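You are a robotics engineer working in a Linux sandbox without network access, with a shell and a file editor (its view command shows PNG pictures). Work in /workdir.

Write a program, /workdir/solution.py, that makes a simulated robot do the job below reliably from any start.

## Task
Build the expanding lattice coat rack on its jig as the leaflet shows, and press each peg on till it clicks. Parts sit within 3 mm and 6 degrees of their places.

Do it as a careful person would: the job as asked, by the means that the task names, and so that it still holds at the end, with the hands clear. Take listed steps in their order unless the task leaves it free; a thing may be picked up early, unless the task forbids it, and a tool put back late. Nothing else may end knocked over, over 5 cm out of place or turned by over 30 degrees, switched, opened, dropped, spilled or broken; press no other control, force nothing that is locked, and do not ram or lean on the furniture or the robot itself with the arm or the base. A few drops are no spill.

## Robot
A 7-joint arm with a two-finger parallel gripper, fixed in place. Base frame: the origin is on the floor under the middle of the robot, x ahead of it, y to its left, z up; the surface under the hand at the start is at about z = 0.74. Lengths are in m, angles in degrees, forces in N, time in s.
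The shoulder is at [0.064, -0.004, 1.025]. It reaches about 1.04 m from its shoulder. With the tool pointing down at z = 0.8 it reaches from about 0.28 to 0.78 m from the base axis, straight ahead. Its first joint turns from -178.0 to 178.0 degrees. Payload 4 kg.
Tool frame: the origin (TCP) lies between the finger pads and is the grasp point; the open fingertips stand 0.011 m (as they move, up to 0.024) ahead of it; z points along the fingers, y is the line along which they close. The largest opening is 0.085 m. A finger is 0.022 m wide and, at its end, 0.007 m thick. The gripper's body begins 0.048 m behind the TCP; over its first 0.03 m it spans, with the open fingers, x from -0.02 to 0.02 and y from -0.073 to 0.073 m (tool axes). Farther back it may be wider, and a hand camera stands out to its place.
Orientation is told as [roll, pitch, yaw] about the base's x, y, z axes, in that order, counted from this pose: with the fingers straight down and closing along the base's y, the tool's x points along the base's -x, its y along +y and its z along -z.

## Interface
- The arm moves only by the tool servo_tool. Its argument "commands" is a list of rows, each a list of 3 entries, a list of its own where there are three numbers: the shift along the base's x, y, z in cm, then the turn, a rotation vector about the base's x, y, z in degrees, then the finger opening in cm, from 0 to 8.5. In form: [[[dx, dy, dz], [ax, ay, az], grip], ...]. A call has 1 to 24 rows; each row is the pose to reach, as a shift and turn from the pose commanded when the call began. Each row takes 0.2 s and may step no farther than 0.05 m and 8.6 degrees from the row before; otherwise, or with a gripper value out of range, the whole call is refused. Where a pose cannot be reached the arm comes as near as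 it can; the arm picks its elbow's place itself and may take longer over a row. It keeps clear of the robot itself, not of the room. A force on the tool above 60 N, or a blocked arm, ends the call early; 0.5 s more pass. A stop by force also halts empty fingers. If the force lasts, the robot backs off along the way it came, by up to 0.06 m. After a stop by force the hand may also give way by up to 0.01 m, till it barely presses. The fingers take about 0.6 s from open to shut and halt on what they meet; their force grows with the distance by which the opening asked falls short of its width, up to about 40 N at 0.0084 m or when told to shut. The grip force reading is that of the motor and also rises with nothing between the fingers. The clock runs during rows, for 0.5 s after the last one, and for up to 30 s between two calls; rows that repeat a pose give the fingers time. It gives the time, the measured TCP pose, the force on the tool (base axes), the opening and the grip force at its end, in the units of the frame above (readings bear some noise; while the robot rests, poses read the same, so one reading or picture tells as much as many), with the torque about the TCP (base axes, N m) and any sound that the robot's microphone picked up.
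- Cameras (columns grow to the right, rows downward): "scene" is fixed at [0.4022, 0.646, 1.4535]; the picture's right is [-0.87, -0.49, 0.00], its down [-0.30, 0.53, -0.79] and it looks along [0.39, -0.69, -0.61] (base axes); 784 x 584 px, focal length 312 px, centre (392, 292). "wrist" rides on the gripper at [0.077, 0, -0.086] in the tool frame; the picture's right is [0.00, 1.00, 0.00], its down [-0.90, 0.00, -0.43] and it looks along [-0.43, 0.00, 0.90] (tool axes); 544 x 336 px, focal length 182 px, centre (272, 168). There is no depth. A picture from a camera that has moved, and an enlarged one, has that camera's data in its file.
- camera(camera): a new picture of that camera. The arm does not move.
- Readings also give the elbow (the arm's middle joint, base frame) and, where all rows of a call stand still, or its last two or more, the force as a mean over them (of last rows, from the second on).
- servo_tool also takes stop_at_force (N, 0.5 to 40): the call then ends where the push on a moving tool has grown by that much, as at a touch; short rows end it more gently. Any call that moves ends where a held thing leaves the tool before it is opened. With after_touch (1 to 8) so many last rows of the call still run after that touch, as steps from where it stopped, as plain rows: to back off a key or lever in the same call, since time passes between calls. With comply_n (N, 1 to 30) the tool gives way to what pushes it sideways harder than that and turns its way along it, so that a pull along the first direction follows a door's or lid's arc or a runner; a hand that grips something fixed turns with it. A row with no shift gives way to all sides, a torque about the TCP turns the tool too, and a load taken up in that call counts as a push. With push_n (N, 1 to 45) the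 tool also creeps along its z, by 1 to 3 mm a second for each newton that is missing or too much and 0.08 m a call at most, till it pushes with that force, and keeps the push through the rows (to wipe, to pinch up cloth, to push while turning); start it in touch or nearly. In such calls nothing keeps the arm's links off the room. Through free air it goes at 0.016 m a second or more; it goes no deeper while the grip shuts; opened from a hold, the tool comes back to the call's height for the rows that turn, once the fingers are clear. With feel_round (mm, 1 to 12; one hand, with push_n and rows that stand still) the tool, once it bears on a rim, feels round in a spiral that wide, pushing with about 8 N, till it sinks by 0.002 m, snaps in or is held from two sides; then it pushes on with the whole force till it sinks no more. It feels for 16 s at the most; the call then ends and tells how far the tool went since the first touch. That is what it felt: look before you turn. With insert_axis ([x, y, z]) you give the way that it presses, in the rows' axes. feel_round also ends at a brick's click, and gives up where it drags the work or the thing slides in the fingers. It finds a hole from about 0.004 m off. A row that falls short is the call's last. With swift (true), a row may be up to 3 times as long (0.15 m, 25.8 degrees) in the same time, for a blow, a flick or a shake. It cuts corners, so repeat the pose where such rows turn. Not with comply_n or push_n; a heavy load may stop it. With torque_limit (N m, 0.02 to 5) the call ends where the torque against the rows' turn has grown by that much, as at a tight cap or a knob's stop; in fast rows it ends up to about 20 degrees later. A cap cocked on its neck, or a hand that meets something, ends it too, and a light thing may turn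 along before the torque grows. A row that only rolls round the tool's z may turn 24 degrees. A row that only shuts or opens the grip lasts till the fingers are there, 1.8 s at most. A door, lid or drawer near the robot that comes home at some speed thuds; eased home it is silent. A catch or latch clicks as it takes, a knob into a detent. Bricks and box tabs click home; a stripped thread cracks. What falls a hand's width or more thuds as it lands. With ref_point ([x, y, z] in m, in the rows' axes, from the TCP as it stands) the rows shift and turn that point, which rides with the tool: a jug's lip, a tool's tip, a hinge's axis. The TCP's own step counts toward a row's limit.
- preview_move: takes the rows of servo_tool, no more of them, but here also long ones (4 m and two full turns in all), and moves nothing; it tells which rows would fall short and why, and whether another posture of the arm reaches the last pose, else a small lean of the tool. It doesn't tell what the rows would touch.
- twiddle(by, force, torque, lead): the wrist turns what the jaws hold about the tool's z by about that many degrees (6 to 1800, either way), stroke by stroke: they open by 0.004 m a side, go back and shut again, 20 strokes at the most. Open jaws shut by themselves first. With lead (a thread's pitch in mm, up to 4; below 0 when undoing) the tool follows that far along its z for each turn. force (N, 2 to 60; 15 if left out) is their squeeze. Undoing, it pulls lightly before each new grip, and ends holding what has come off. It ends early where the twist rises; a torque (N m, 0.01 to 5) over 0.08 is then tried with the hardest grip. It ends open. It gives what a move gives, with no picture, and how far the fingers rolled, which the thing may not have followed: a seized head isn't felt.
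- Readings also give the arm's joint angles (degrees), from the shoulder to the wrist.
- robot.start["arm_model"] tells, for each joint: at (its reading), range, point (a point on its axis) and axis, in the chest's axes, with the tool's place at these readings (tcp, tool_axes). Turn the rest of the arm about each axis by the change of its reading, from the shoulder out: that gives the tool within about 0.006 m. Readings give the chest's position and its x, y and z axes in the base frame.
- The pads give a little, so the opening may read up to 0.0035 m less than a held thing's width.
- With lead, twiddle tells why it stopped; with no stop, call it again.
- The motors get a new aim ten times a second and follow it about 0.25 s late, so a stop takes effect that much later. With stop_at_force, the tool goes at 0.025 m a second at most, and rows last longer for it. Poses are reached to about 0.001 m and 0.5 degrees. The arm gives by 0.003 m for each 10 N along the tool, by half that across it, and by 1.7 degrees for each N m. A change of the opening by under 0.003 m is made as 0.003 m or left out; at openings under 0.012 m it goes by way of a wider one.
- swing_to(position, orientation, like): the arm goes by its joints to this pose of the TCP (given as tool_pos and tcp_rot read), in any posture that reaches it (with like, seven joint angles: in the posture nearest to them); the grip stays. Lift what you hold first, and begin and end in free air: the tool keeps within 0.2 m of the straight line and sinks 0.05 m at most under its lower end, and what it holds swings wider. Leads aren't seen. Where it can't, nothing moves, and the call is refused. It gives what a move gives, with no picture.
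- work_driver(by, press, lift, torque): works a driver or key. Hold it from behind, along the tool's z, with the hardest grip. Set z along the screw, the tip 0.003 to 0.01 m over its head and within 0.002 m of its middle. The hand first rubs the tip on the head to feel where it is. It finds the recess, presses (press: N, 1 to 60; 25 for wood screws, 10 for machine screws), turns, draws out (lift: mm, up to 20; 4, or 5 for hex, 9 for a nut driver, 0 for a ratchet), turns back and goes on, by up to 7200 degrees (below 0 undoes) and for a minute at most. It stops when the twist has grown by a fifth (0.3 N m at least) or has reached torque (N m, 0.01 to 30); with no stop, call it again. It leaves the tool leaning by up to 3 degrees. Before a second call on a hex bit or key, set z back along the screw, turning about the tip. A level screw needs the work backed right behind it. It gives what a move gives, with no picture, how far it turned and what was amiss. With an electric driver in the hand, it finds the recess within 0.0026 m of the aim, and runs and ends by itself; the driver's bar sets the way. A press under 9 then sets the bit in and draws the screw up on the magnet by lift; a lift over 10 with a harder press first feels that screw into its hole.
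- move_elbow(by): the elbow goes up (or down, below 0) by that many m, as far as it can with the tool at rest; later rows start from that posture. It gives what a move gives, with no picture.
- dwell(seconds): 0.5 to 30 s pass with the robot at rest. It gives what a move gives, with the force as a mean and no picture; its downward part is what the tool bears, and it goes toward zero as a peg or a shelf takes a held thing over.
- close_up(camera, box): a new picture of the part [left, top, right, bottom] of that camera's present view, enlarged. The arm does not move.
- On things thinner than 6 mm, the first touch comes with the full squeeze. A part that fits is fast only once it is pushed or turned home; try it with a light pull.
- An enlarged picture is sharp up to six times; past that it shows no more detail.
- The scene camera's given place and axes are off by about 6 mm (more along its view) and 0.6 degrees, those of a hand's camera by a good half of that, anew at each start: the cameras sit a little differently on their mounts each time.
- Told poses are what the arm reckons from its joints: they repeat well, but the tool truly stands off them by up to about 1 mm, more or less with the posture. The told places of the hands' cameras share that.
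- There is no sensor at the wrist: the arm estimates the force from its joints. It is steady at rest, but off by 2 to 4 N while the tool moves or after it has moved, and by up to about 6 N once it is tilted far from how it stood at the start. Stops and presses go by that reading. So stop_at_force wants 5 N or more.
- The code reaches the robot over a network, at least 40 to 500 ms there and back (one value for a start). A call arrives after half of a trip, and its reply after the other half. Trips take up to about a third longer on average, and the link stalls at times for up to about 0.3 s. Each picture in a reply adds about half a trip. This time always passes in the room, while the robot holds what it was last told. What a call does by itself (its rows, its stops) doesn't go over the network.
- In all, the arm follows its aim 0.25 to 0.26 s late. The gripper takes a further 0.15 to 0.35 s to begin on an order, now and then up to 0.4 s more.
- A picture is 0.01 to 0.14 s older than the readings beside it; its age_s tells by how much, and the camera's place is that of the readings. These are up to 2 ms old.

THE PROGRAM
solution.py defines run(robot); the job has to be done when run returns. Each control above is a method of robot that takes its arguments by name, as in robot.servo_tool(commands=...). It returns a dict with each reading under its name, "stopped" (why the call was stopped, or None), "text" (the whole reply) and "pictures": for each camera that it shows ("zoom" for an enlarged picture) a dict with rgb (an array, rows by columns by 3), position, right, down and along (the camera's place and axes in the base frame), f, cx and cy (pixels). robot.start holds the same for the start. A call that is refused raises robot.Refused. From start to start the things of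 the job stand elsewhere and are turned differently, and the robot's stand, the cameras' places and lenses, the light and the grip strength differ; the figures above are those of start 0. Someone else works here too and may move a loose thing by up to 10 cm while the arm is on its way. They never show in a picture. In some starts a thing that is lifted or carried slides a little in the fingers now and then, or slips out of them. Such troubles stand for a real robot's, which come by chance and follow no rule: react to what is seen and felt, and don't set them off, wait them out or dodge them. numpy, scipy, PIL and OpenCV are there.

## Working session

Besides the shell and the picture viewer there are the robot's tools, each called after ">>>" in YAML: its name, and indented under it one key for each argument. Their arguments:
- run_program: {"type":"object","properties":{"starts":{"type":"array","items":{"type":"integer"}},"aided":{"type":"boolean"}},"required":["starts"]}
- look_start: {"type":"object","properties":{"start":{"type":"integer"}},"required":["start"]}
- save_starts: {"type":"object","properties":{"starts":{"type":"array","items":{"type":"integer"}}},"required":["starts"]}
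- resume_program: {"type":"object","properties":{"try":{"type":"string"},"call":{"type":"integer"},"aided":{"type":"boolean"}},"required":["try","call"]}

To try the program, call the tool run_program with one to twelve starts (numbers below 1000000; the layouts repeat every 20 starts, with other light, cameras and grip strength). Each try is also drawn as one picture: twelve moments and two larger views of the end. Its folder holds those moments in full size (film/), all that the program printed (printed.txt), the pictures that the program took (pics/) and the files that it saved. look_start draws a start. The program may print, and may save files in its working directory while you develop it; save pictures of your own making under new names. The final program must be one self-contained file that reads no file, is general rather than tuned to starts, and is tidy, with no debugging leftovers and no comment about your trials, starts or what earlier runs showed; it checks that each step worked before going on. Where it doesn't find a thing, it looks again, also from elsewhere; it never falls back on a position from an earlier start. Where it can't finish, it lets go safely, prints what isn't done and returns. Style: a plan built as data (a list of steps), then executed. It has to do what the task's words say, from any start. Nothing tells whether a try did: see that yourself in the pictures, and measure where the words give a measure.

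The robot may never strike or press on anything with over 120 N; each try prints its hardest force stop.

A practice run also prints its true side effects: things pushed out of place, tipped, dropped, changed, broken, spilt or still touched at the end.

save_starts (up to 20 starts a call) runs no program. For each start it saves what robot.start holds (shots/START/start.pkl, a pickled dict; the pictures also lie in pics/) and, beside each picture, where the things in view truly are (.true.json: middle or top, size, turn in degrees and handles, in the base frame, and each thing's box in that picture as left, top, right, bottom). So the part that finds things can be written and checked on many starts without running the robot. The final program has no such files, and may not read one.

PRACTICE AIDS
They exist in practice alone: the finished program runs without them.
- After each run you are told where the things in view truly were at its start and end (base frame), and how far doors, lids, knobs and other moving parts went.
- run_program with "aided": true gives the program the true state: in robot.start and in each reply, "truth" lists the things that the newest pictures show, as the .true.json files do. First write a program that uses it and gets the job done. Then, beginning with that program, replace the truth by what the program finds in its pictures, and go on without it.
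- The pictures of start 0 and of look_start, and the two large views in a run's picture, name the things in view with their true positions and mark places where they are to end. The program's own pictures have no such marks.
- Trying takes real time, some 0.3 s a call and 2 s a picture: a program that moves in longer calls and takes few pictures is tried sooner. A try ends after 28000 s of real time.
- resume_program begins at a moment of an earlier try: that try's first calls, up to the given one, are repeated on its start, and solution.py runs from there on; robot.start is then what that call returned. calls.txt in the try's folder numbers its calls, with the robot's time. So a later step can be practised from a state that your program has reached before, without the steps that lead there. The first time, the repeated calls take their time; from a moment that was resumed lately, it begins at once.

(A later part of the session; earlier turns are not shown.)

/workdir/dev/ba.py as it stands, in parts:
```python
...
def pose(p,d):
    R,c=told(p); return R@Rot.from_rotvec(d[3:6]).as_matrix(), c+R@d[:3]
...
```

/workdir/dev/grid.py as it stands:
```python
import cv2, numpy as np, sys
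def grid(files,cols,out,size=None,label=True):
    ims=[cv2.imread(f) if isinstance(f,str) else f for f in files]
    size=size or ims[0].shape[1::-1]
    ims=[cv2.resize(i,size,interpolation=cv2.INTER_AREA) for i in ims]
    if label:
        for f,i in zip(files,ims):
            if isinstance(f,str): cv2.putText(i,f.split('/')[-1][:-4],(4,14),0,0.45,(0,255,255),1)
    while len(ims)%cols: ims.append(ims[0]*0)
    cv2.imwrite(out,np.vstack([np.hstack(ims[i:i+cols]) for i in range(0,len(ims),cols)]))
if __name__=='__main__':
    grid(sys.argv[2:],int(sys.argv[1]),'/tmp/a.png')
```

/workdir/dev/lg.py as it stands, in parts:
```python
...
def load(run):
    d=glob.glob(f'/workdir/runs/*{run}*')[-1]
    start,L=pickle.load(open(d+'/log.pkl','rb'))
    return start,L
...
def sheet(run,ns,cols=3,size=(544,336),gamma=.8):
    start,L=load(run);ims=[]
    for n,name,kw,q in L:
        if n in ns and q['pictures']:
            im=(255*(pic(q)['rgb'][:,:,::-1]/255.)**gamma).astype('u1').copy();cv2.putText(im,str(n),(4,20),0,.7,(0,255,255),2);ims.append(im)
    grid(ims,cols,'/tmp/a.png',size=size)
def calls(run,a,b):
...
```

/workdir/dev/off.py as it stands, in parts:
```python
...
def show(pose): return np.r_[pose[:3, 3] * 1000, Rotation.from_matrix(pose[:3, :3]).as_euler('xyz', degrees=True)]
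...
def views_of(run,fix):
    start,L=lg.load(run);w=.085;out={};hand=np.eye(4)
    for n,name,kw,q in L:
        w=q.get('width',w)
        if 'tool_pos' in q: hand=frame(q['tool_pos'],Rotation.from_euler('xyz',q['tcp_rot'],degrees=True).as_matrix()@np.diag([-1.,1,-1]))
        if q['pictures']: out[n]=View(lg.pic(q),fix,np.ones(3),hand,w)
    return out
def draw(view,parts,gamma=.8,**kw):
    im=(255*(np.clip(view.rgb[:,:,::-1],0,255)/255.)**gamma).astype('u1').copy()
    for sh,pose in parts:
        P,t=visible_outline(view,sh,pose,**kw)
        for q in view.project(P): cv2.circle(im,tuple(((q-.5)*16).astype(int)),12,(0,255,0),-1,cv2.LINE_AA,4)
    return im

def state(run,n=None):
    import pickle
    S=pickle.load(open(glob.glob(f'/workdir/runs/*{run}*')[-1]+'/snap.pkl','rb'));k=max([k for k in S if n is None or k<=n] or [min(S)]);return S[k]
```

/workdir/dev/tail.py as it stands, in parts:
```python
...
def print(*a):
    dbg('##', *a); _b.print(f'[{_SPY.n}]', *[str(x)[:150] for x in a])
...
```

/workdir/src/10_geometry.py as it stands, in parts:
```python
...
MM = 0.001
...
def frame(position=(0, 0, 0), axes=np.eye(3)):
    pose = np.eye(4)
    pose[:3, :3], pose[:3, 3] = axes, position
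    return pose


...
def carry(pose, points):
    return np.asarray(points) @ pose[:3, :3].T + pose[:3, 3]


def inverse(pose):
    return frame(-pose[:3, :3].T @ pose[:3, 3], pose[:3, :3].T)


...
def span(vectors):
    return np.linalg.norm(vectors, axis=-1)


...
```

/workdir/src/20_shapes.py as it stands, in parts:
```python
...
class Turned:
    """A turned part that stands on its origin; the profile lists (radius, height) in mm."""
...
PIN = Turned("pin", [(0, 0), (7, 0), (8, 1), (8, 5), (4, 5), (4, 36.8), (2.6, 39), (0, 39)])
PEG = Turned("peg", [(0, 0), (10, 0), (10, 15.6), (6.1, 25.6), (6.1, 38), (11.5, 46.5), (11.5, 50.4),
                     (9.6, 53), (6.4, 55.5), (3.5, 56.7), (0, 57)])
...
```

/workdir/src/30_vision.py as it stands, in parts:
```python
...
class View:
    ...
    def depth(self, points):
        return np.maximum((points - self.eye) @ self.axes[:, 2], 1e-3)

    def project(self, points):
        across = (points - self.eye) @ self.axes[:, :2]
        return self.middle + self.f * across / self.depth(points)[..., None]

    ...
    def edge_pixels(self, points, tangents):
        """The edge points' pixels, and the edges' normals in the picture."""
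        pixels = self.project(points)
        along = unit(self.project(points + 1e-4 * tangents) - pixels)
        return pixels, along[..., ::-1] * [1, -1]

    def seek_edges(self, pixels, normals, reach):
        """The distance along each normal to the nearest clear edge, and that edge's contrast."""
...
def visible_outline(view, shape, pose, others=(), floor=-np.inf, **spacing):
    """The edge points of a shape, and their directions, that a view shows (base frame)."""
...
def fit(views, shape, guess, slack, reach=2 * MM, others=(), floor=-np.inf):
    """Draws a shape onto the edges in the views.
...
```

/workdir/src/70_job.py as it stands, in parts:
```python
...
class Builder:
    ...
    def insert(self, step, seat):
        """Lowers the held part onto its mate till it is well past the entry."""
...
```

```bash
cd /workdir
cat > /tmp/t1.py <<'E'
exec(open('/workdir/dev/off.py').read())
S=state('012_start3',100);fix=S['fix'];jig=S['jig']
V=views_of('012_start3',fix)
start,L=lg.load('012_start3')
print([k for k in L[321][3].keys()]); print(L[321][3]['text'])
hands={n:frame(q['tool_pos'],Rotation.from_euler('xyz',q['tcp_rot'],degrees=True).as_matrix()@np.diag([-1.,1,-1])) for n,_,_,q in L if 'tool_pos' in q}
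ims=[]
for g,n,xy in ((35,40,(665.1,194)),(68,72,(619.2,193.9)),(87,92,(711,193.9)),(106,111,(642.1,237.8)),(125,129,(688,237.8)),(151,155,(596.2,237.6))):
    p=frame([xy[0]*MM,xy[1]*MM,jig[2,3]-8*MM]);load=inverse(hands[g])@p
    v=V[n];pose=v.hand@load
    f=fit([v],PIN,pose,(4,1,0.02,0.5,5,.01))
    print(n,show(inverse(pose)@f.pose),f.support,v.f/v.depth(f.pose[None,:3,3]))
    P,T=visible_outline(v,PIN,f.pose);px,nr=v.edge_pixels(P,T);o,c=v.seek_edges(px,nr,3)
    own=carry(inverse(f.pose),P);sc=v.f/v.depth(P)
    cen=v.project(carry(f.pose,own*[0,0,1]));sg=np.sign(((px-cen)*nr).sum(1))
    e=o*sg/sc*1000;h=own[:,2]*1000;r=span(own[:,:2])*1000;t=T@f.pose[:3,:3]
    for nm,m in (('head rim top',(abs(h-5)<.05)&(r>7.9)),('head low',(h<1.05)),('head side',(h>1.05)&(h<4.9)),('shaft base',(abs(h-5)<.05)&(r<4.1)),('shaft',(h>5.1)&(h<36.7)),('taper',(h>36.7)&(h<38.95)),('tip',h>38.95)):
        m=m&(c>.06)
        print('   ',nm,m.sum(),np.round(np.median(e[m]),2) if m.any() else '', 'near',np.round(np.median(e[m&(own[:,0]>1e-3)]),2) if (m&(own[:,0]>1e-3)).any() else '','far',np.round(np.median(e[m&(own[:,0]<-1e-3)]),2) if (m&(own[:,0]<-1e-3)).any() else '')
    im=draw(v,[(PIN,f.pose)]);ims.append(im)
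grid(ims[:4],2,'/tmp/a.png',size=(816,504))
E
python3 /tmp/t1.py
```

```text
['stopped', 'text', 'time_s', 'tool_pos', 'tcp_rot', 'force', 'mean force', 'wrist_torque', 'width', 'gripper_force', 'joint angles', 'elbow', "joints allow a turn about the tool's z of", 'chest position', 'chest axes', 'heard', 'pictures']
time_s: 515.2
tool_pos: [0.6554, -0.1619, 0.839]
tcp_rot: [-1.0, -0.3, 179.5]
force: [-3.0, 1.3, 19.4]
mean force: [-2.2, 1.23, 16.36]
wrist_torque: [-0.31, -0.09, 0.05]
width: 0.0229
gripper_force: 30.0
joint angles: [-13.6, 52.7, 5.0, 62.1, -5.3, 66.1, 18.3]
elbow: [0.3837, -0.084, 1.2791]
joints allow a turn about the tool's z of: [220.0, -180.0]
chest position: [-0.0004, 0.0001, 1.0247]
chest axes: [[1.0, 0.0, 0.0004], [0.0, 1.0, -0.0001], [-0.0004, 0.0001, 1.0]]
heard: snap
40 [-0.46 -0.    0.01  0.25  0.77  0.  ] 0.967741935483871 [4558.42]
    head rim top 18 -0.04 near -0.04 far 
    head low 19 0.03 near 0.03 far 
    head side 3 -0.18 near -0.14 far 
    shaft base 7 -0.0 near -0.0 far 
    shaft 0  near  far 
    taper 3 -0.03 near  far -0.03
    tip 12 -0.04 near -0.04 far -0.06
72 [ 0.18  0.65 -0.01 -0.26  1.18 -0.  ] 0.9848484848484849 [4554.48]
    head rim top 20 -0.06 near -0.06 far 
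    head low 19 0.03 near 0.03 far 
    head side 5 -0.16 near -0.13 far 
    shaft base 9 0.06 near 0.06 far 
    shaft 0  near  far 
    taper 2 -0.07 near  far -0.07
    tip 11 -0.09 near -0.09 far -0.11
92 [ 0.16  0.33 -0.    0.03  0.58  0.  ] 0.9848484848484849 [4525.59]
    head rim top 20 -0.04 near -0.04 far 
    head low 19 0.04 near 0.04 far 
    head side 5 -0.13 near -0.13 far 
    shaft base 9 0.01 near 0.01 far 
    shaft 0  near  far 
    taper 2 0.01 near  far 0.01
    tip 11 0.01 near 0.01 far -0.09
111 [-0.21  0.19  0.    0.16  0.54  0.  ] 0.9402985074626866 [4527.72]
    head rim top 19 -0.04 near -0.04 far 
    head low 19 0.04 near 0.04 far 
    head side 5 -0.14 near -0.14 far 
    shaft base 9 -0.02 near -0.02 far 
    shaft 0  near  far 
    taper 3 -0.02 near  far -0.02
    tip 10 -0.04 near -0.05 far -0.06
129 [-0.08  0.54  0.    0.03  0.82  0.  ] 0.9692307692307692 [4524.02]
    head rim top 20 -0.04 near -0.04 far 
    head low 19 0.06 near 0.06 far 
    head side 5 -0.11 near -0.11 far 
    shaft base 9 0.01 near 0.01 far 
    shaft 0  near  far 
    taper 3 -0.07 near  far -0.07
    tip 10 -0.06 near -0.08 far -0.08
155 [-0.32  0.01  0.   -0.15  0.87 -0.  ] 0.9710144927536232 [4499.82]
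    head rim top 20 -0.05 near -0.05 far 
    head low 19 0.08 near 0.08 far 
    head side 6 -0.09 near -0.1 far 
    shaft base 9 -0.04 near -0.04 far 
    shaft 0  near  far 
    taper 3 -0.04 near  far -0.04
    tip 12 -0.06 near -0.11 far -0.07
```

View /tmp/a.png

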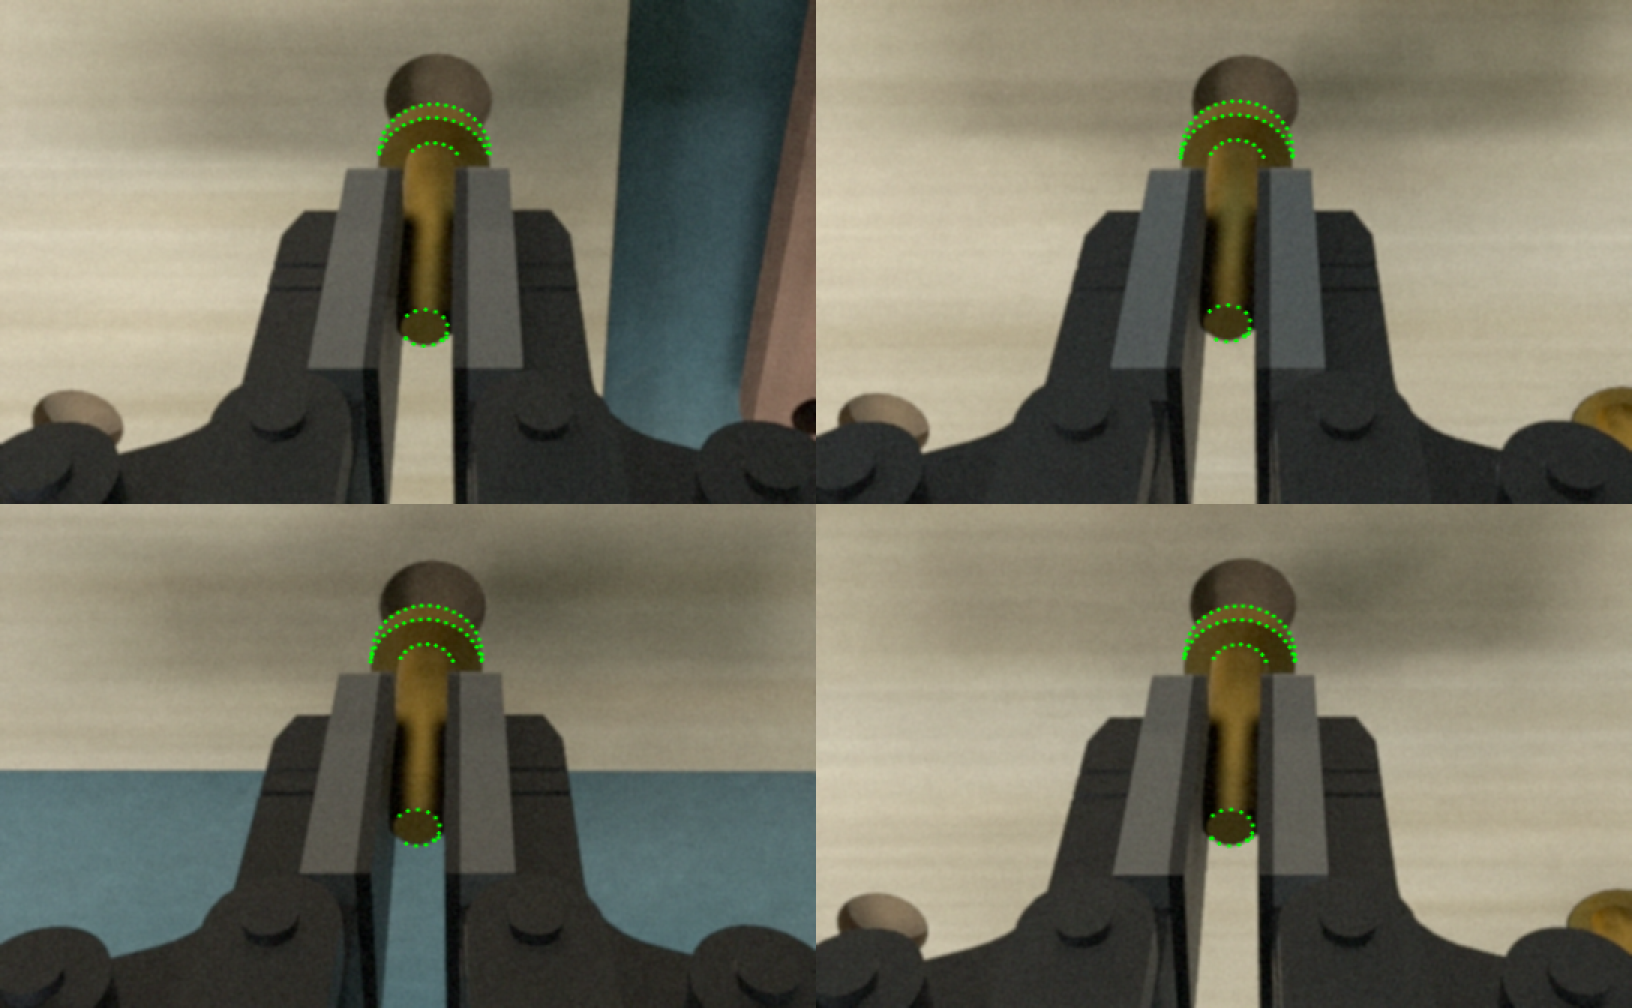

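```bash
cd /workdir; python3 - <<'E'
import json,glob
t=json.load(open(glob.glob('shots/3/**/*wrist.true.json',recursive=True)[0]))
t=t if isinstance(t,list) else t.get('things',t)
for x in t: print({k:v for k,v in x.items() if k!='box'})
E
cat > /tmp/t2.py <<'E'
exec(open('/workdir/dev/off.py').read())
S=state('012_start3',100);fix=S['fix'];jig=S['jig']
V=views_of('012_start3',fix)
start,L=lg.load('012_start3')
hands={n:frame(q['tool_pos'],Rotation.from_euler('xyz',q['tcp_rot'],degrees=True).as_matrix()@np.diag([-1.,1,-1])) for n,_,_,q in L if 'tool_pos' in q}
for R,Ln,ch in ((8,39,1),(7.9,39,1),(7.9,38.5,1),(7.9,38.5,.8),(8,38.5,.8),(7.9,38.2,.8)):
  P=Turned("pin", [(0, 0), (R-ch, 0), (R, ch), (R, 5), (4, 5), (4, Ln-2.2), (2.55, Ln), (0, Ln)])
  a=[];b=[]
  for g,n,xy in ((35,40,(665.1,194)),(68,72,(619.2,193.9)),(87,92,(711,193.9)),(106,111,(642.1,237.8)),(125,129,(688,237.8)),(151,155,(596.2,237.6))):
    p=frame([xy[0]*MM,xy[1]*MM,jig[2,3]-8*MM]);load=inverse(hands[g])@p
    v=V[n];pose=v.hand@load
    a.append(show(inverse(pose)@fit([v],P,pose,(4,1,0.02,0.5,5,.01)).pose))
    b.append(show(inverse(pose)@fit([v],P,pose,(4,1,4,0.5,5,.01)).pose))
  print(R,Ln,ch,'fixed',np.mean(a,0),np.std(a,0)[[0,4]],'free',np.mean(b,0),np.std(b,0)[[0,2,4]])
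E
python3 /tmp/t2.py
```

```text
{'name': 'pivot pin', 'centre': [0.596, 0.237, 0.766], 'size': [0.016, 0.016, 0.039], 'yaw': -87.0, 'tilt': 0, 'foot_top_z': [0.747, 0.786]}
{'name': 'pivot pin', 'centre': [0.642, 0.237, 0.766], 'size': [0.016, 0.016, 0.039], 'yaw': -90.0, 'tilt': 0, 'foot_top_z': [0.747, 0.786]}
{'name': 'pivot pin', 'centre': [0.688, 0.237, 0.766], 'size': [0.016, 0.016, 0.039], 'yaw': -90.0, 'tilt': 0, 'foot_top_z': [0.747, 0.786]}
{'name': 'pivot pin', 'centre': [0.734, 0.237, 0.766], 'size': [0.016, 0.016, 0.039], 'yaw': -90.0, 'tilt': 0, 'foot_top_z': [0.747, 0.786]}
{'name': 'pivot pin', 'centre': [0.619, 0.193, 0.766], 'size': [0.016, 0.016, 0.039], 'yaw': -90.0, 'tilt': 0, 'foot_top_z': [0.747, 0.786]}
{'name': 'pivot pin', 'centre': [0.665, 0.193, 0.766], 'size': [0.016, 0.016, 0.039], 'yaw': -90.0, 'tilt': 0, 'foot_top_z': [0.747, 0.786]}
{'name': 'pivot pin', 'centre': [0.711, 0.193, 0.766], 'size': [0.016, 0.016, 0.039], 'yaw': -90.0, 'tilt': 0, 'foot_top_z': [0.747, 0.786]}
{'name': 'short slat', 'centre': [0.783, -0.433, 0.755], 'size': [0.128, 0.022, 0.01], 'yaw': -4.0, 'tilt': 0, 'foot_top_z': [0.75, 0.76]}
{'name': 'long slat', 'centre': [0.624, -0.301, 0.755], 'size': [0.224, 0.022, 0.01], 'yaw': -4.0, 'tilt': 0, 'foot_top_z': [0.75, 0.76]}
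{'name': 'short slat', 'centre': [0.614, -0.413, 0.755], 'size': [0.128, 0.022, 0.01], 'yaw': 6.0, 'tilt': 0, 'foot_top_z': [0.75, 0.76]}
{'name': 'short slat', 'centre': [0.842, -0.33, 0.751], 'size': [0.128, 0.022, 0.01], 'yaw': 0.0, 'tilt': 6, 'foot_top_z': [0.74, 0.763]}
{'name': 'long slat', 'centre': [0.685, -0.23, 0.755], 'size': [0.224, 0.022, 0.01], 'yaw': -2.0, 'tilt': 0, 'foot_top_z': [0.75, 0.76]}
{'name': 'short slat', 'centre': [0.598, -0.357, 0.755], 'size': [0.128, 0.022, 0.01], 'yaw': 1.0, 'tilt': 0, 'foot_top_z': [0.75, 0.76]}
{'name': 'coat peg', 'centre': [0.596, 0.347, 0.775], 'size': [0.023, 0.023, 0.057], 'yaw': 0.0, 'tilt': 0, 'foot_top_z': [0.747, 0.804]}
{'name': 'coat peg', 'centre': [0.642, 0.347, 0.775], 'size': [0.023, 0.023, 0.057], 'yaw': 0.0, 'tilt': 0, 'foot_top_z': [0.747, 0.804]}
{'name': 'coat peg', 'centre': [0.688, 0.347, 0.775], 'size': [0.023, 0.023, 0.057], 'yaw': 0.0, 'tilt': 0, 'foot_top_z': [0.747, 0.804]}
8 39 1 fixed [-0.12  0.29  0.    0.05  0.81  0.  ] [0.23 0.23] free [-0.69  0.33 -1.17  0.05  0.12  0.  ] [0.2  0.34 0.09]
7.9 39 1 fixed [ 0.01  0.28 -0.    0.04  0.6   0.  ] [0.23 0.23] free [-0.06  0.29 -0.15  0.04  0.5   0.  ] [0.25 0.34 0.12]
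7.9 38.5 1 fixed [ 0.11  0.28  0.    0.02 -0.18 -0.  ] [0.24 0.21] free [ 0.2   0.27  0.19  0.02 -0.08 -0.  ] [0.24 0.35 0.07]
7.9 38.5 0.8 fixed [ 0.05  0.28 -0.    0.02 -0.08 -0.  ] [0.24 0.2 ] free [ 0.16  0.27  0.23  0.02  0.05 -0.  ] [0.23 0.33 0.06]
8 38.5 0.8 fixed [-0.08  0.28 -0.    0.02  0.11 -0.  ] [0.24 0.21] free [-0.48  0.32 -0.83  0.04 -0.37 -0.  ] [0.2  0.4  0.07]
7.9 38.2 0.8 fixed [ 0.1   0.28  0.    0.02 -0.57 -0.  ] [0.24 0.21] free [ 0.31  0.26  0.43  0.01 -0.31 -0.  ] [0.21 0.35 0.04]
```

```bash
cd /workdir; sed -i 's/^PIN = Turned.*/PIN = Turned("pin", [(0, 0), (7.1, 0), (7.9, 0.8), (7.9, 5), (4, 5), (4, 36.4), (2.55, 38.6), (0, 38.6)])/' src/20_shapes.py
python3 dev/lg.py calls 012_start3 306 322
cat > /tmp/t1.py <<'E'
exec(open('/workdir/dev/off.py').read())
S=state('012_start3',100);fix=S['fix'];jig=S['jig']
V=views_of('012_start3',fix)
start,L=lg.load('012_start3')
hands={n:frame(q['tool_pos'],Rotation.from_euler('xyz',q['tcp_rot'],degrees=True).as_matrix()@np.diag([-1.,1,-1])) for n,_,_,q in L if 'tool_pos' in q}
ims=[]
p=frame([665.2*MM,304.2*MM,jig[2,3]-8*MM]);load=inverse(hands[315])@p
for n in (308,310,312,319):
    v=V[n];pose=v.hand@load if n==319 else p
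    f=fit([v],PEG,pose,(4,1,0.02,0.5,5,.01) if n==319 else (1,1,.02,.1,.1,.01))
    print(n,show(inverse(pose)@f.pose),f.support,v.f/v.depth(f.pose[None,:3,3]))
    P,T=visible_outline(v,PEG,f.pose);px,nr=v.edge_pixels(P,T);o,c=v.seek_edges(px,nr,3)
    own=carry(inverse(f.pose),P);sc=v.f/v.depth(P)
    cen=v.project(carry(f.pose,own*[0,0,1]));sg=np.sign(((px-cen)*nr).sum(1))
    e=o*sg/sc*1000;h=own[:,2]*1000
    for lo,hi in zip([-.1,.1,15.5,15.7,25.6,38,46.4,46.6,50.3,50.5,53.1],[.1,15.5,15.7,25.6,38,46.4,46.6,50.3,50.5,53.1,58]):
        m=(h>lo)&(h<=hi)&(c>.06)
        if m.any(): print('   ',lo,hi,m.sum(),np.round(np.median(e[m]),2),np.round(np.std(e[m]),2))
    im=draw(v,[(PEG,f.pose)],gamma=.6);ims.append(im)
grid(ims[:4],2,'/tmp/a.png',size=(816,504))
E
python3 /tmp/t1.py
```

```text
306 close_up
307 servo_tool 10 {} [-78.3 340.6  74.3] [0.6012, 0.2095, 0.8905] [0.3, 5.0, -179.8] [0.1, -0.1, -0.1] 0.03 0.0  
308 close_up
309 servo_tool 5 {} [ 0.  94.5  0. ] [0.6015, 0.3039, 0.8902] [0.2, 5.0, -179.8] [-0.1, 0.6, -0.2] 0.03 0.0  
310 close_up
311 servo_tool 4 {} [ 63.4  -0.2 -50.6] [0.6647, 0.304, 0.8394] [0.1, 0.0, -179.7] [-0.2, 0.4, 0.7] 0.0329 0.0  
312 close_up
313 servo_tool 3 {} [  0.5  -0.  -20.9] [0.6653, 0.3043, 0.819] [0.1, -0.1, 179.8] [-0.8, 0.0, 1.1] 0.0329 0.0  
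314 servo_tool 2 {'stop_at_force': 12} [ 0.  0. -8.] [0.6653, 0.3041, 0.811] [0.1, 0.0, 179.8] [-0.6, 0.0, 1.9] 0.0329 0.2  
315 servo_tool 2 {} [0. 0. 0.] [0.6654, 0.3041, 0.8111] [0.1, 0.0, 179.8] [-0.6, 0.0, 2.2] 0.0229 30.1  
316 servo_tool 3 {} [ 0.  0. 12.] [0.6659, 0.3043, 0.8229] [0.1, 0.0, 179.8] [-0.8, -0.5, -0.6] 0.0229 29.6  
317 servo_tool 3 {} [ 0.  0. 30.] [0.6657, 0.3038, 0.8532] [0.1, 0.0, 179.8] [-1.0, 0.2, -1.7] 0.0229 30.3  
318 servo_tool 18 {} [ -14.9 -463.8   27.3] [0.6506, -0.1598, 0.8804] [0.7, -0.1, 179.4] [-1.4, 0.9, -1.1] 0.0229 29.9  
319 close_up
320 servo_tool 5 {} [  1.5  -1.5 -24.5] [0.6518, -0.1612, 0.8549] [-1.1, -0.9, 179.4] [-1.1, 0.7, 0.2] 0.0229 29.1  
321 servo_tool 4 {'stop_at_force': 14} [  0.   0. -19.] [0.6539, -0.1617, 0.8438] [-1.1, -0.5, 179.5] [-2.3, 1.4, 11.6] 0.0229 29.4  
322 servo_tool 8 {'push_n': 20, 'insert_axis': [0, 0, -1]} [0. 0. 0.] [0.6554, -0.1619, 0.839] [-1.0, -0.3, 179.5] [-3.0, 1.3, 19.4] 0.0229 30.0  
308 [-0.05  0.6   0.    0.04  0.01 -0.  ] 0.9172932330827067 [3464.44]
    -0.1 0.1 25 0.09 0.35
    0.1 15.5 26 0.11 0.32
    15.5 15.7 12 0.01 0.05
    15.7 25.6 1 0.11 0.0
    25.6 38 3 -0.05 0.09
    46.4 46.6 27 -0.02 0.15
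    46.6 50.3 6 0.06 0.01
    50.3 50.5 33 -0.02 0.06
310 [-0.21 -0.31 -0.    0.   -0.   -0.  ] 1.0 [2456.74]
    50.3 50.5 60 -0.04 0.05
312 [-1.3  -0.34  0.01  0.01  0.    0.  ] 0.8156028368794326 [4654.2]
    -0.1 0.1 23 0.12 0.23
    0.1 15.5 26 0.18 0.17
    15.5 15.7 16 0.05 0.03
    15.7 25.6 2 -0.18 0.21
    25.6 38 7 -0.04 0.06
    46.4 46.6 27 0.04 0.06
    46.6 50.3 6 0.09 0.03
    50.3 50.5 33 0.03 0.14
319 [-0.67 -0.63  0.   -1.3  -1.73  0.02] 0.7222222222222222 [3439.19]
    -0.1 0.1 25 0.06 0.17
    0.1 15.5 26 -0.05 0.08
    15.5 15.7 10 0.25 0.15
    15.7 25.6 15 0.49 0.18
    25.6 38 16 0.11 0.31
    38 46.4 16 0.14 0.15
    46.4 46.6 12 0.19 0.14
    50.3 50.5 6 0.1 0.15
    50.5 53.1 19 0.28 0.09
```

View /tmp/a.png

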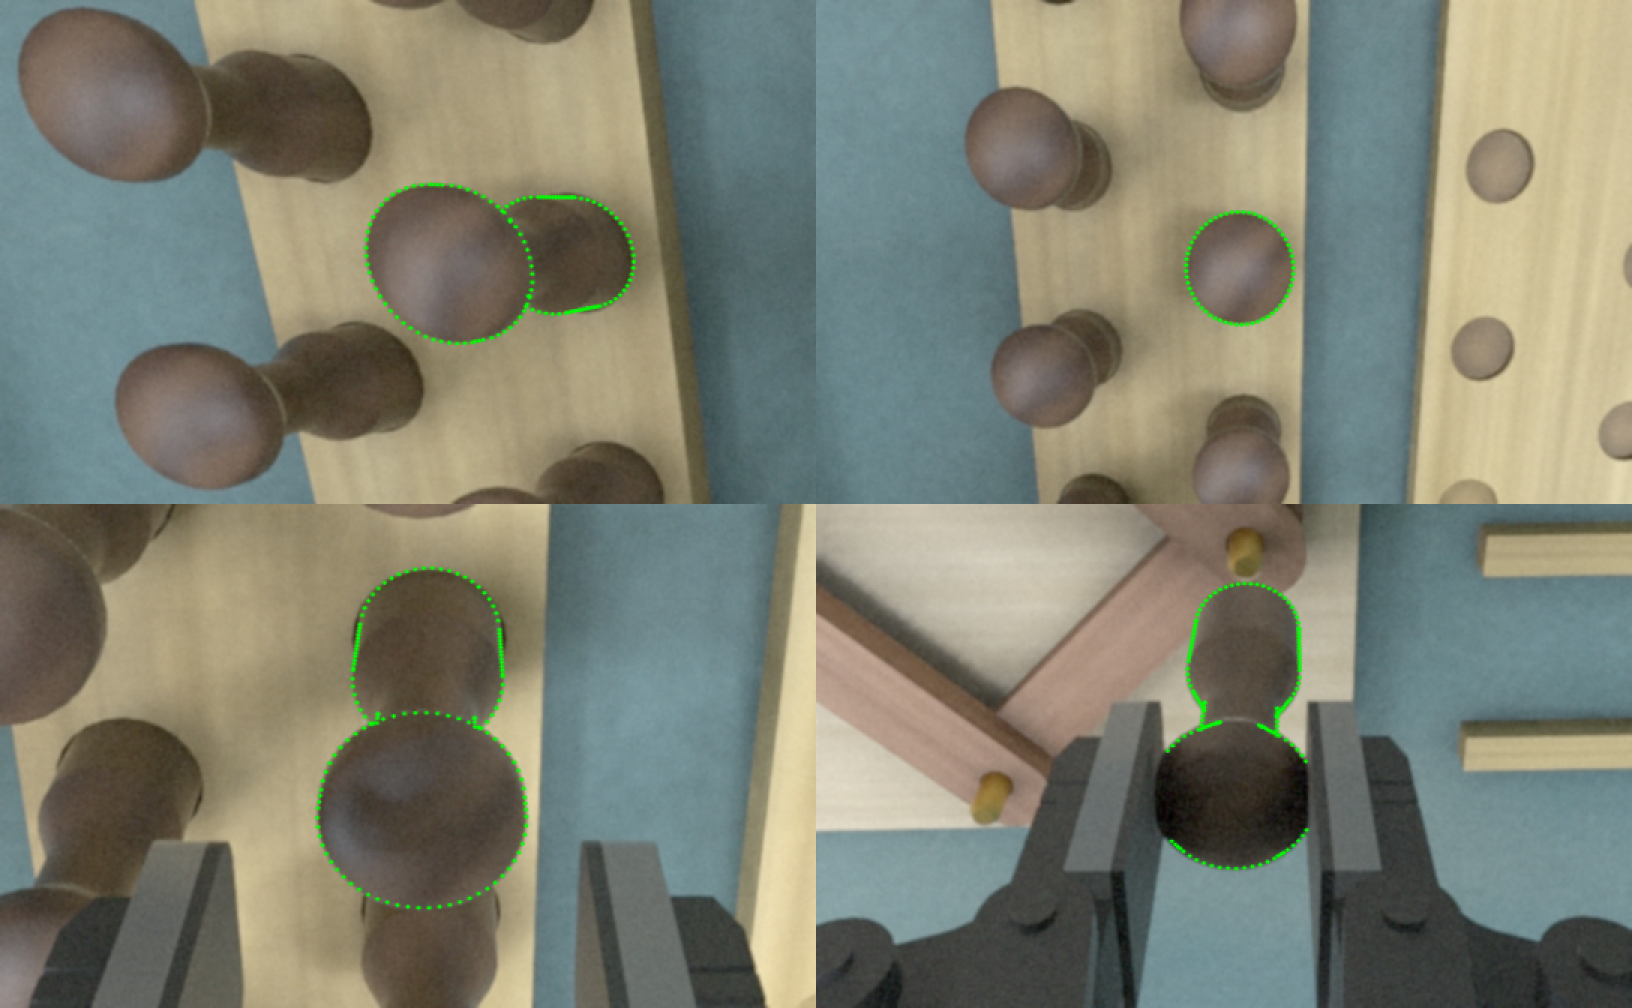

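```bash
cd /workdir; python3 - <<'E'
import json,glob,sys
sys.path.insert(0,'dev')
import cv2,numpy as np,pickle
from grid import grid
names=set()
ims=[]
for s in range(20):
    for f in glob.glob(f'shots/{s}/**/*.true.json',recursive=True):
        t=json.load(open(f));t=t if isinstance(t,list) else t.get('things',t)
        for x in t:
            names.add(x['name'])
    p=pickle.load(open(f'shots/{s}/start.pkl','rb'))['pictures']['scene']
    rgb=np.asarray(p['rgb'])
    # top view warp at z=.74
    X,Y=np.mgrid[1.15:0.3:-0.003,0.55:-0.65:-0.003]
    P=np.dstack([X,Y,np.full_like(X,.745)])-p['position']
    d=P@np.array(p['along']);u=p['cx']+p['f']*(P@np.array(p['right']))/d;v=p['cy']+p['f']*(P@np.array(p['down']))/d
    im=cv2.remap(rgb[:,:,::-1].copy(),u.astype('f4'),v.astype('f4'),cv2.INTER_LINEAR)
    cv2.putText(im,str(s),(4,20),0,.7,(0,255,255),2);ims.append(im)
print(names)
grid(ims,4,'/tmp/a.png',size=(400,283))
E
```

```text
{'pivot pin', 'short slat', 'coat peg', 'long slat'}
```

View /tmp/a.png

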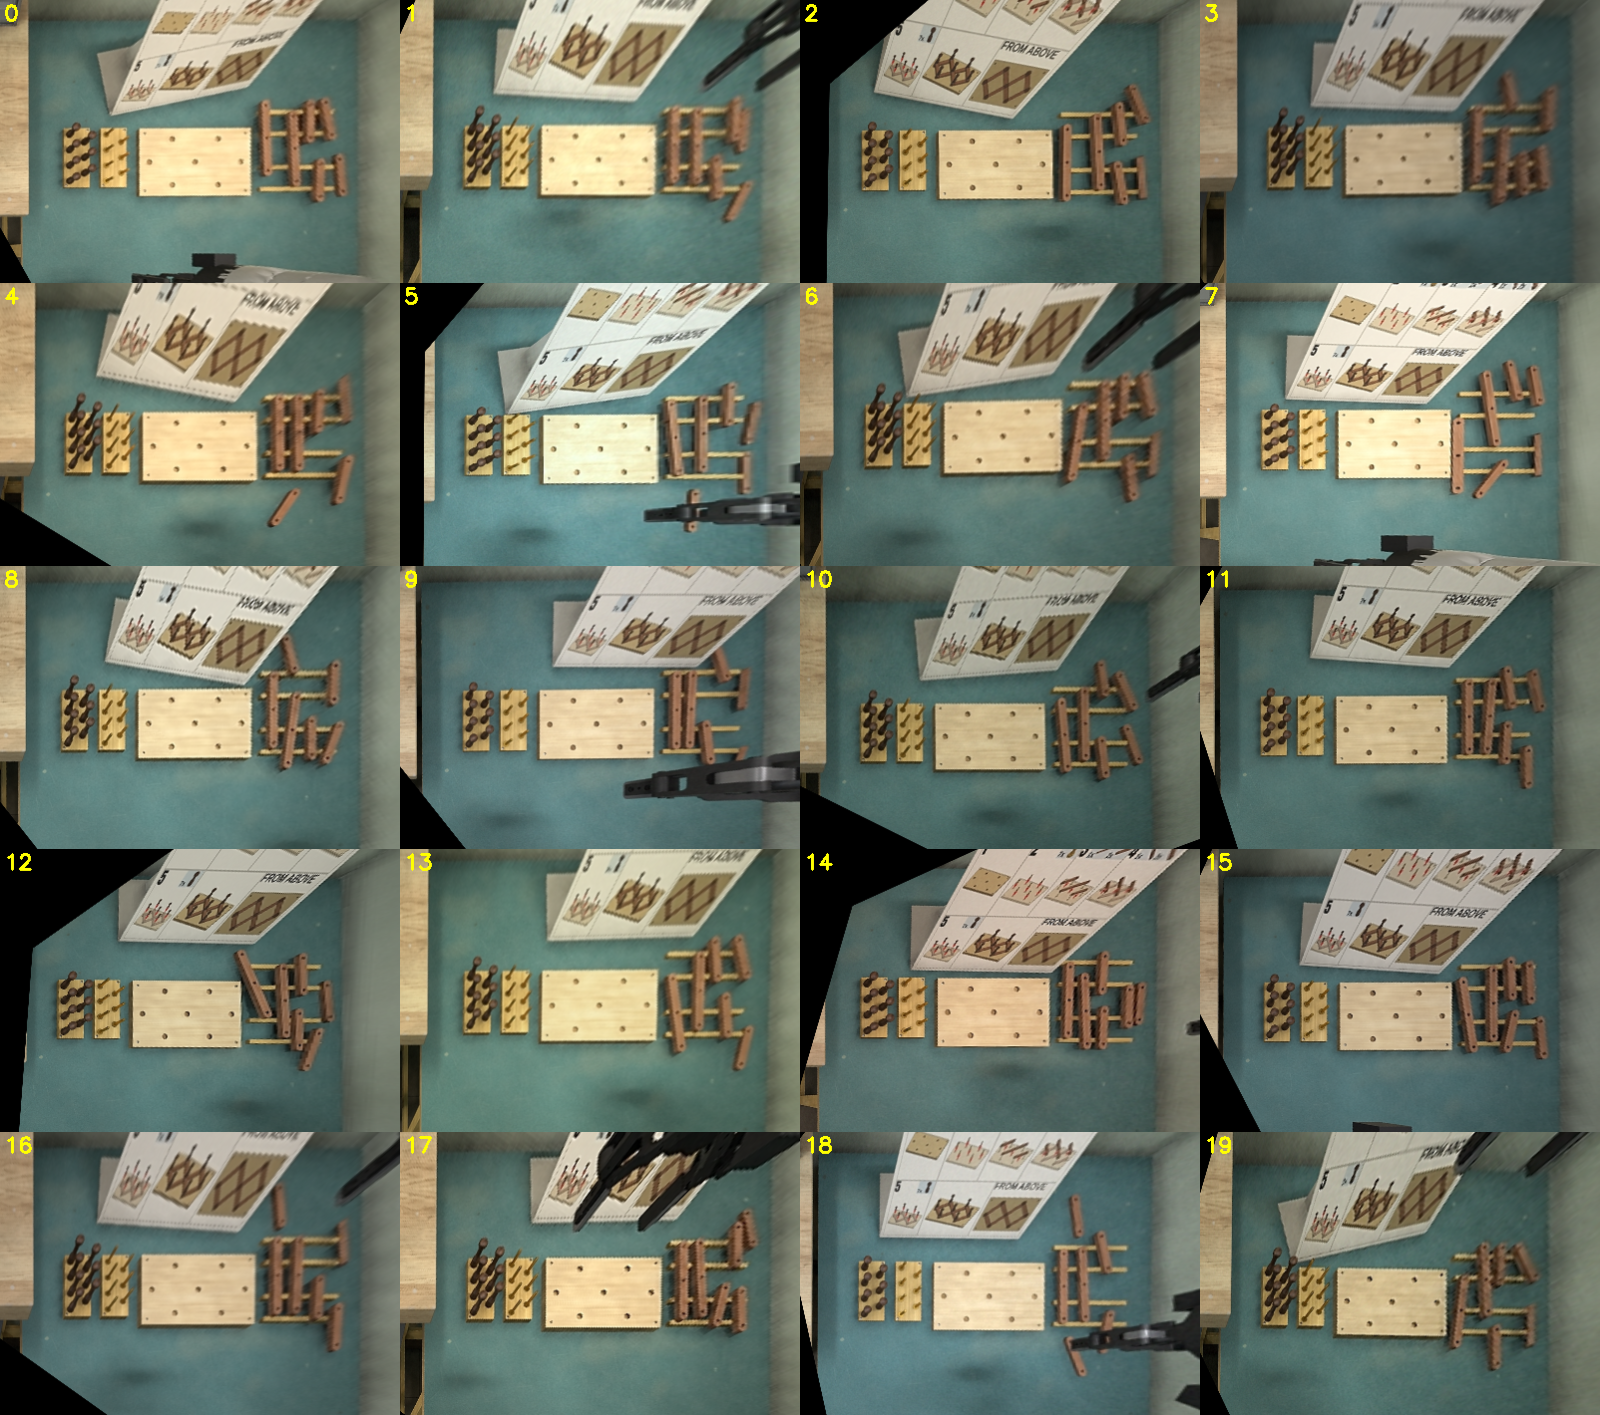

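```bash
cd /workdir; python3 dev/lg.py calls 012_start3 1 27; ls runs; python3 dev/lg.py pics 012_start3 3 5 7 9 15 17 19 21 25
```

```text
1 swing_to 0 {'position': [0.52, 0.0, 1.0], 'orientation': [0.0, 0.0, 180.0], 'like': [0, 25, 0, 90, 0, 65, 0]}  [0.5198, -0.0006, 0.9997] [0.3, -0.1, -179.8] [-1.3, -0.2, 0.1] 0.0851 0.0  
2 servo_tool 3 {} [20.6  0.6 11.8] [0.5403, 0.0011, 1.0118] [-0.2, 5.0, 179.7] [-1.2, 0.7, -1.1] 0.0851 0.0  
3 camera
4 servo_tool 7 {} [ 107.7  -20.1 -116.2] [0.6481, -0.0196, 0.8954] [-0.1, 0.3, 180.0] [-1.2, -0.2, -0.1] 0.0851 0.0  
5 camera
6 servo_tool 9 {} [  0.   0. -40.] [0.6485, -0.0194, 0.8549] [-0.2, 0.1, 135.1] [-0.9, 0.2, 1.1] 0.0851 0.1  
7 camera
8 servo_tool 10 {} [-0.5  0.4  0.7] [0.6478, -0.019, 0.8557] [0.0, 0.1, 90.1] [-0.7, 0.2, 0.0] 0.0851 0.0  
9 camera
10 servo_tool 16 {} [ 0.  0. 10.] [0.6483, -0.0193, 0.866] [20.1, -0.1, -179.8] [-1.4, 1.0, 0.4] 0.0851 0.1  
11 camera
12 servo_tool 7 {} [0. 0. 0.] [0.6478, -0.019, 0.8664] [0.1, 20.2, -180.0] [-0.5, 1.9, 1.0] 0.0851 0.0  
13 camera
14 servo_tool 7 {} [ 0.2  0.  -0.8] [0.6483, -0.0191, 0.8654] [-20.1, -0.4, 180.0] [0.6, 0.8, 1.8] 0.0851 0.2  
15 camera
16 servo_tool 16 {} [  0.   0. -10.] [0.648, -0.0189, 0.8557] [-0.2, -0.3, -90.0] [-1.0, 0.8, 0.0] 0.0851 0.0  
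17 camera
18 servo_tool 10 {} [0. 0. 0.] [0.6482, -0.0188, 0.8552] [-0.1, -0.1, -135.0] [-1.9, -0.1, -0.9] 0.0851 0.1  
19 camera
20 servo_tool 10 {} [-40.   0.   0.] [0.608, -0.0195, 0.8553] [-0.2, -12.0, -180.0] [-0.1, 0.8, 0.3] 0.0851 0.0  
21 camera
22 servo_tool 9 {} [-17.7 274.7 146.5] [0.5903, 0.2564, 1.0024] [0.0, 4.8, 179.8] [-0.4, -0.5, 1.1] 0.0851 0.0  
23 close_up
24 camera
25 servo_tool 16 {} [-1.000e-01 -6.007e+02 -3.000e-01] [0.5899, -0.3457, 1.0013] [0.0, 4.9, -179.6] [-0.6, 1.8, 0.7] 0.0851 0.1  
26 camera
27 servo_tool 13 {} [  11.9  444.3 -121.3] [0.602, 0.0995, 0.8805] [0.1, 5.0, 179.8] [-1.0, 0.6, 1.2] 0.0851 0.1  
002_start0
003_start1
003_start10
003_start16
003_start17
003_start2
003_start4
003_start7
003_start9
004_start0
005_start4
006_start9
007_start0
008_start0
009_start16
009_start2
009_start39
009_start7
010_start1
011_start1
012_start3
```

View /tmp/a.png

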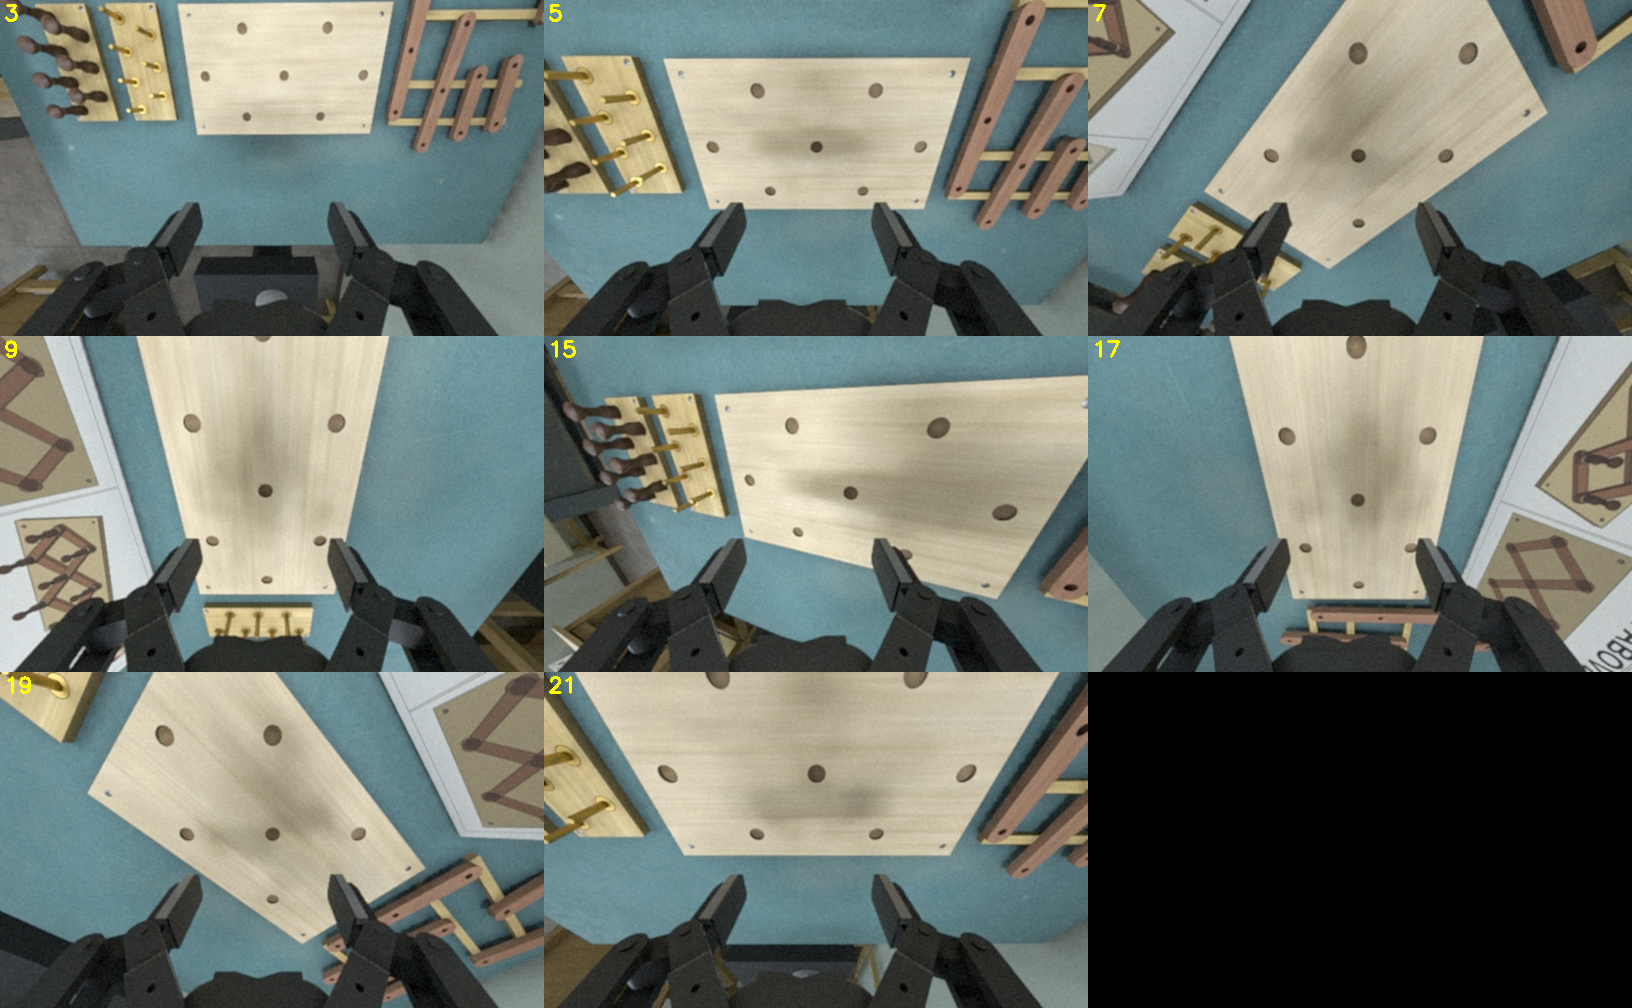

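```bash
cd /workdir; python3 - <<'E'
import sys
sys.path.insert(0,'dev')
import cv2,numpy as np,pickle
from grid import grid
ims=[]
for s in (5,19,8,14):
    p=pickle.load(open(f'shots/{s}/start.pkl','rb'))['pictures']['scene']
    ims.append(np.asarray(p['rgb'])[:,:,::-1].copy())
grid(ims,2,'/tmp/a.png',size=(784,584))
E
```

```text
(no output)
```

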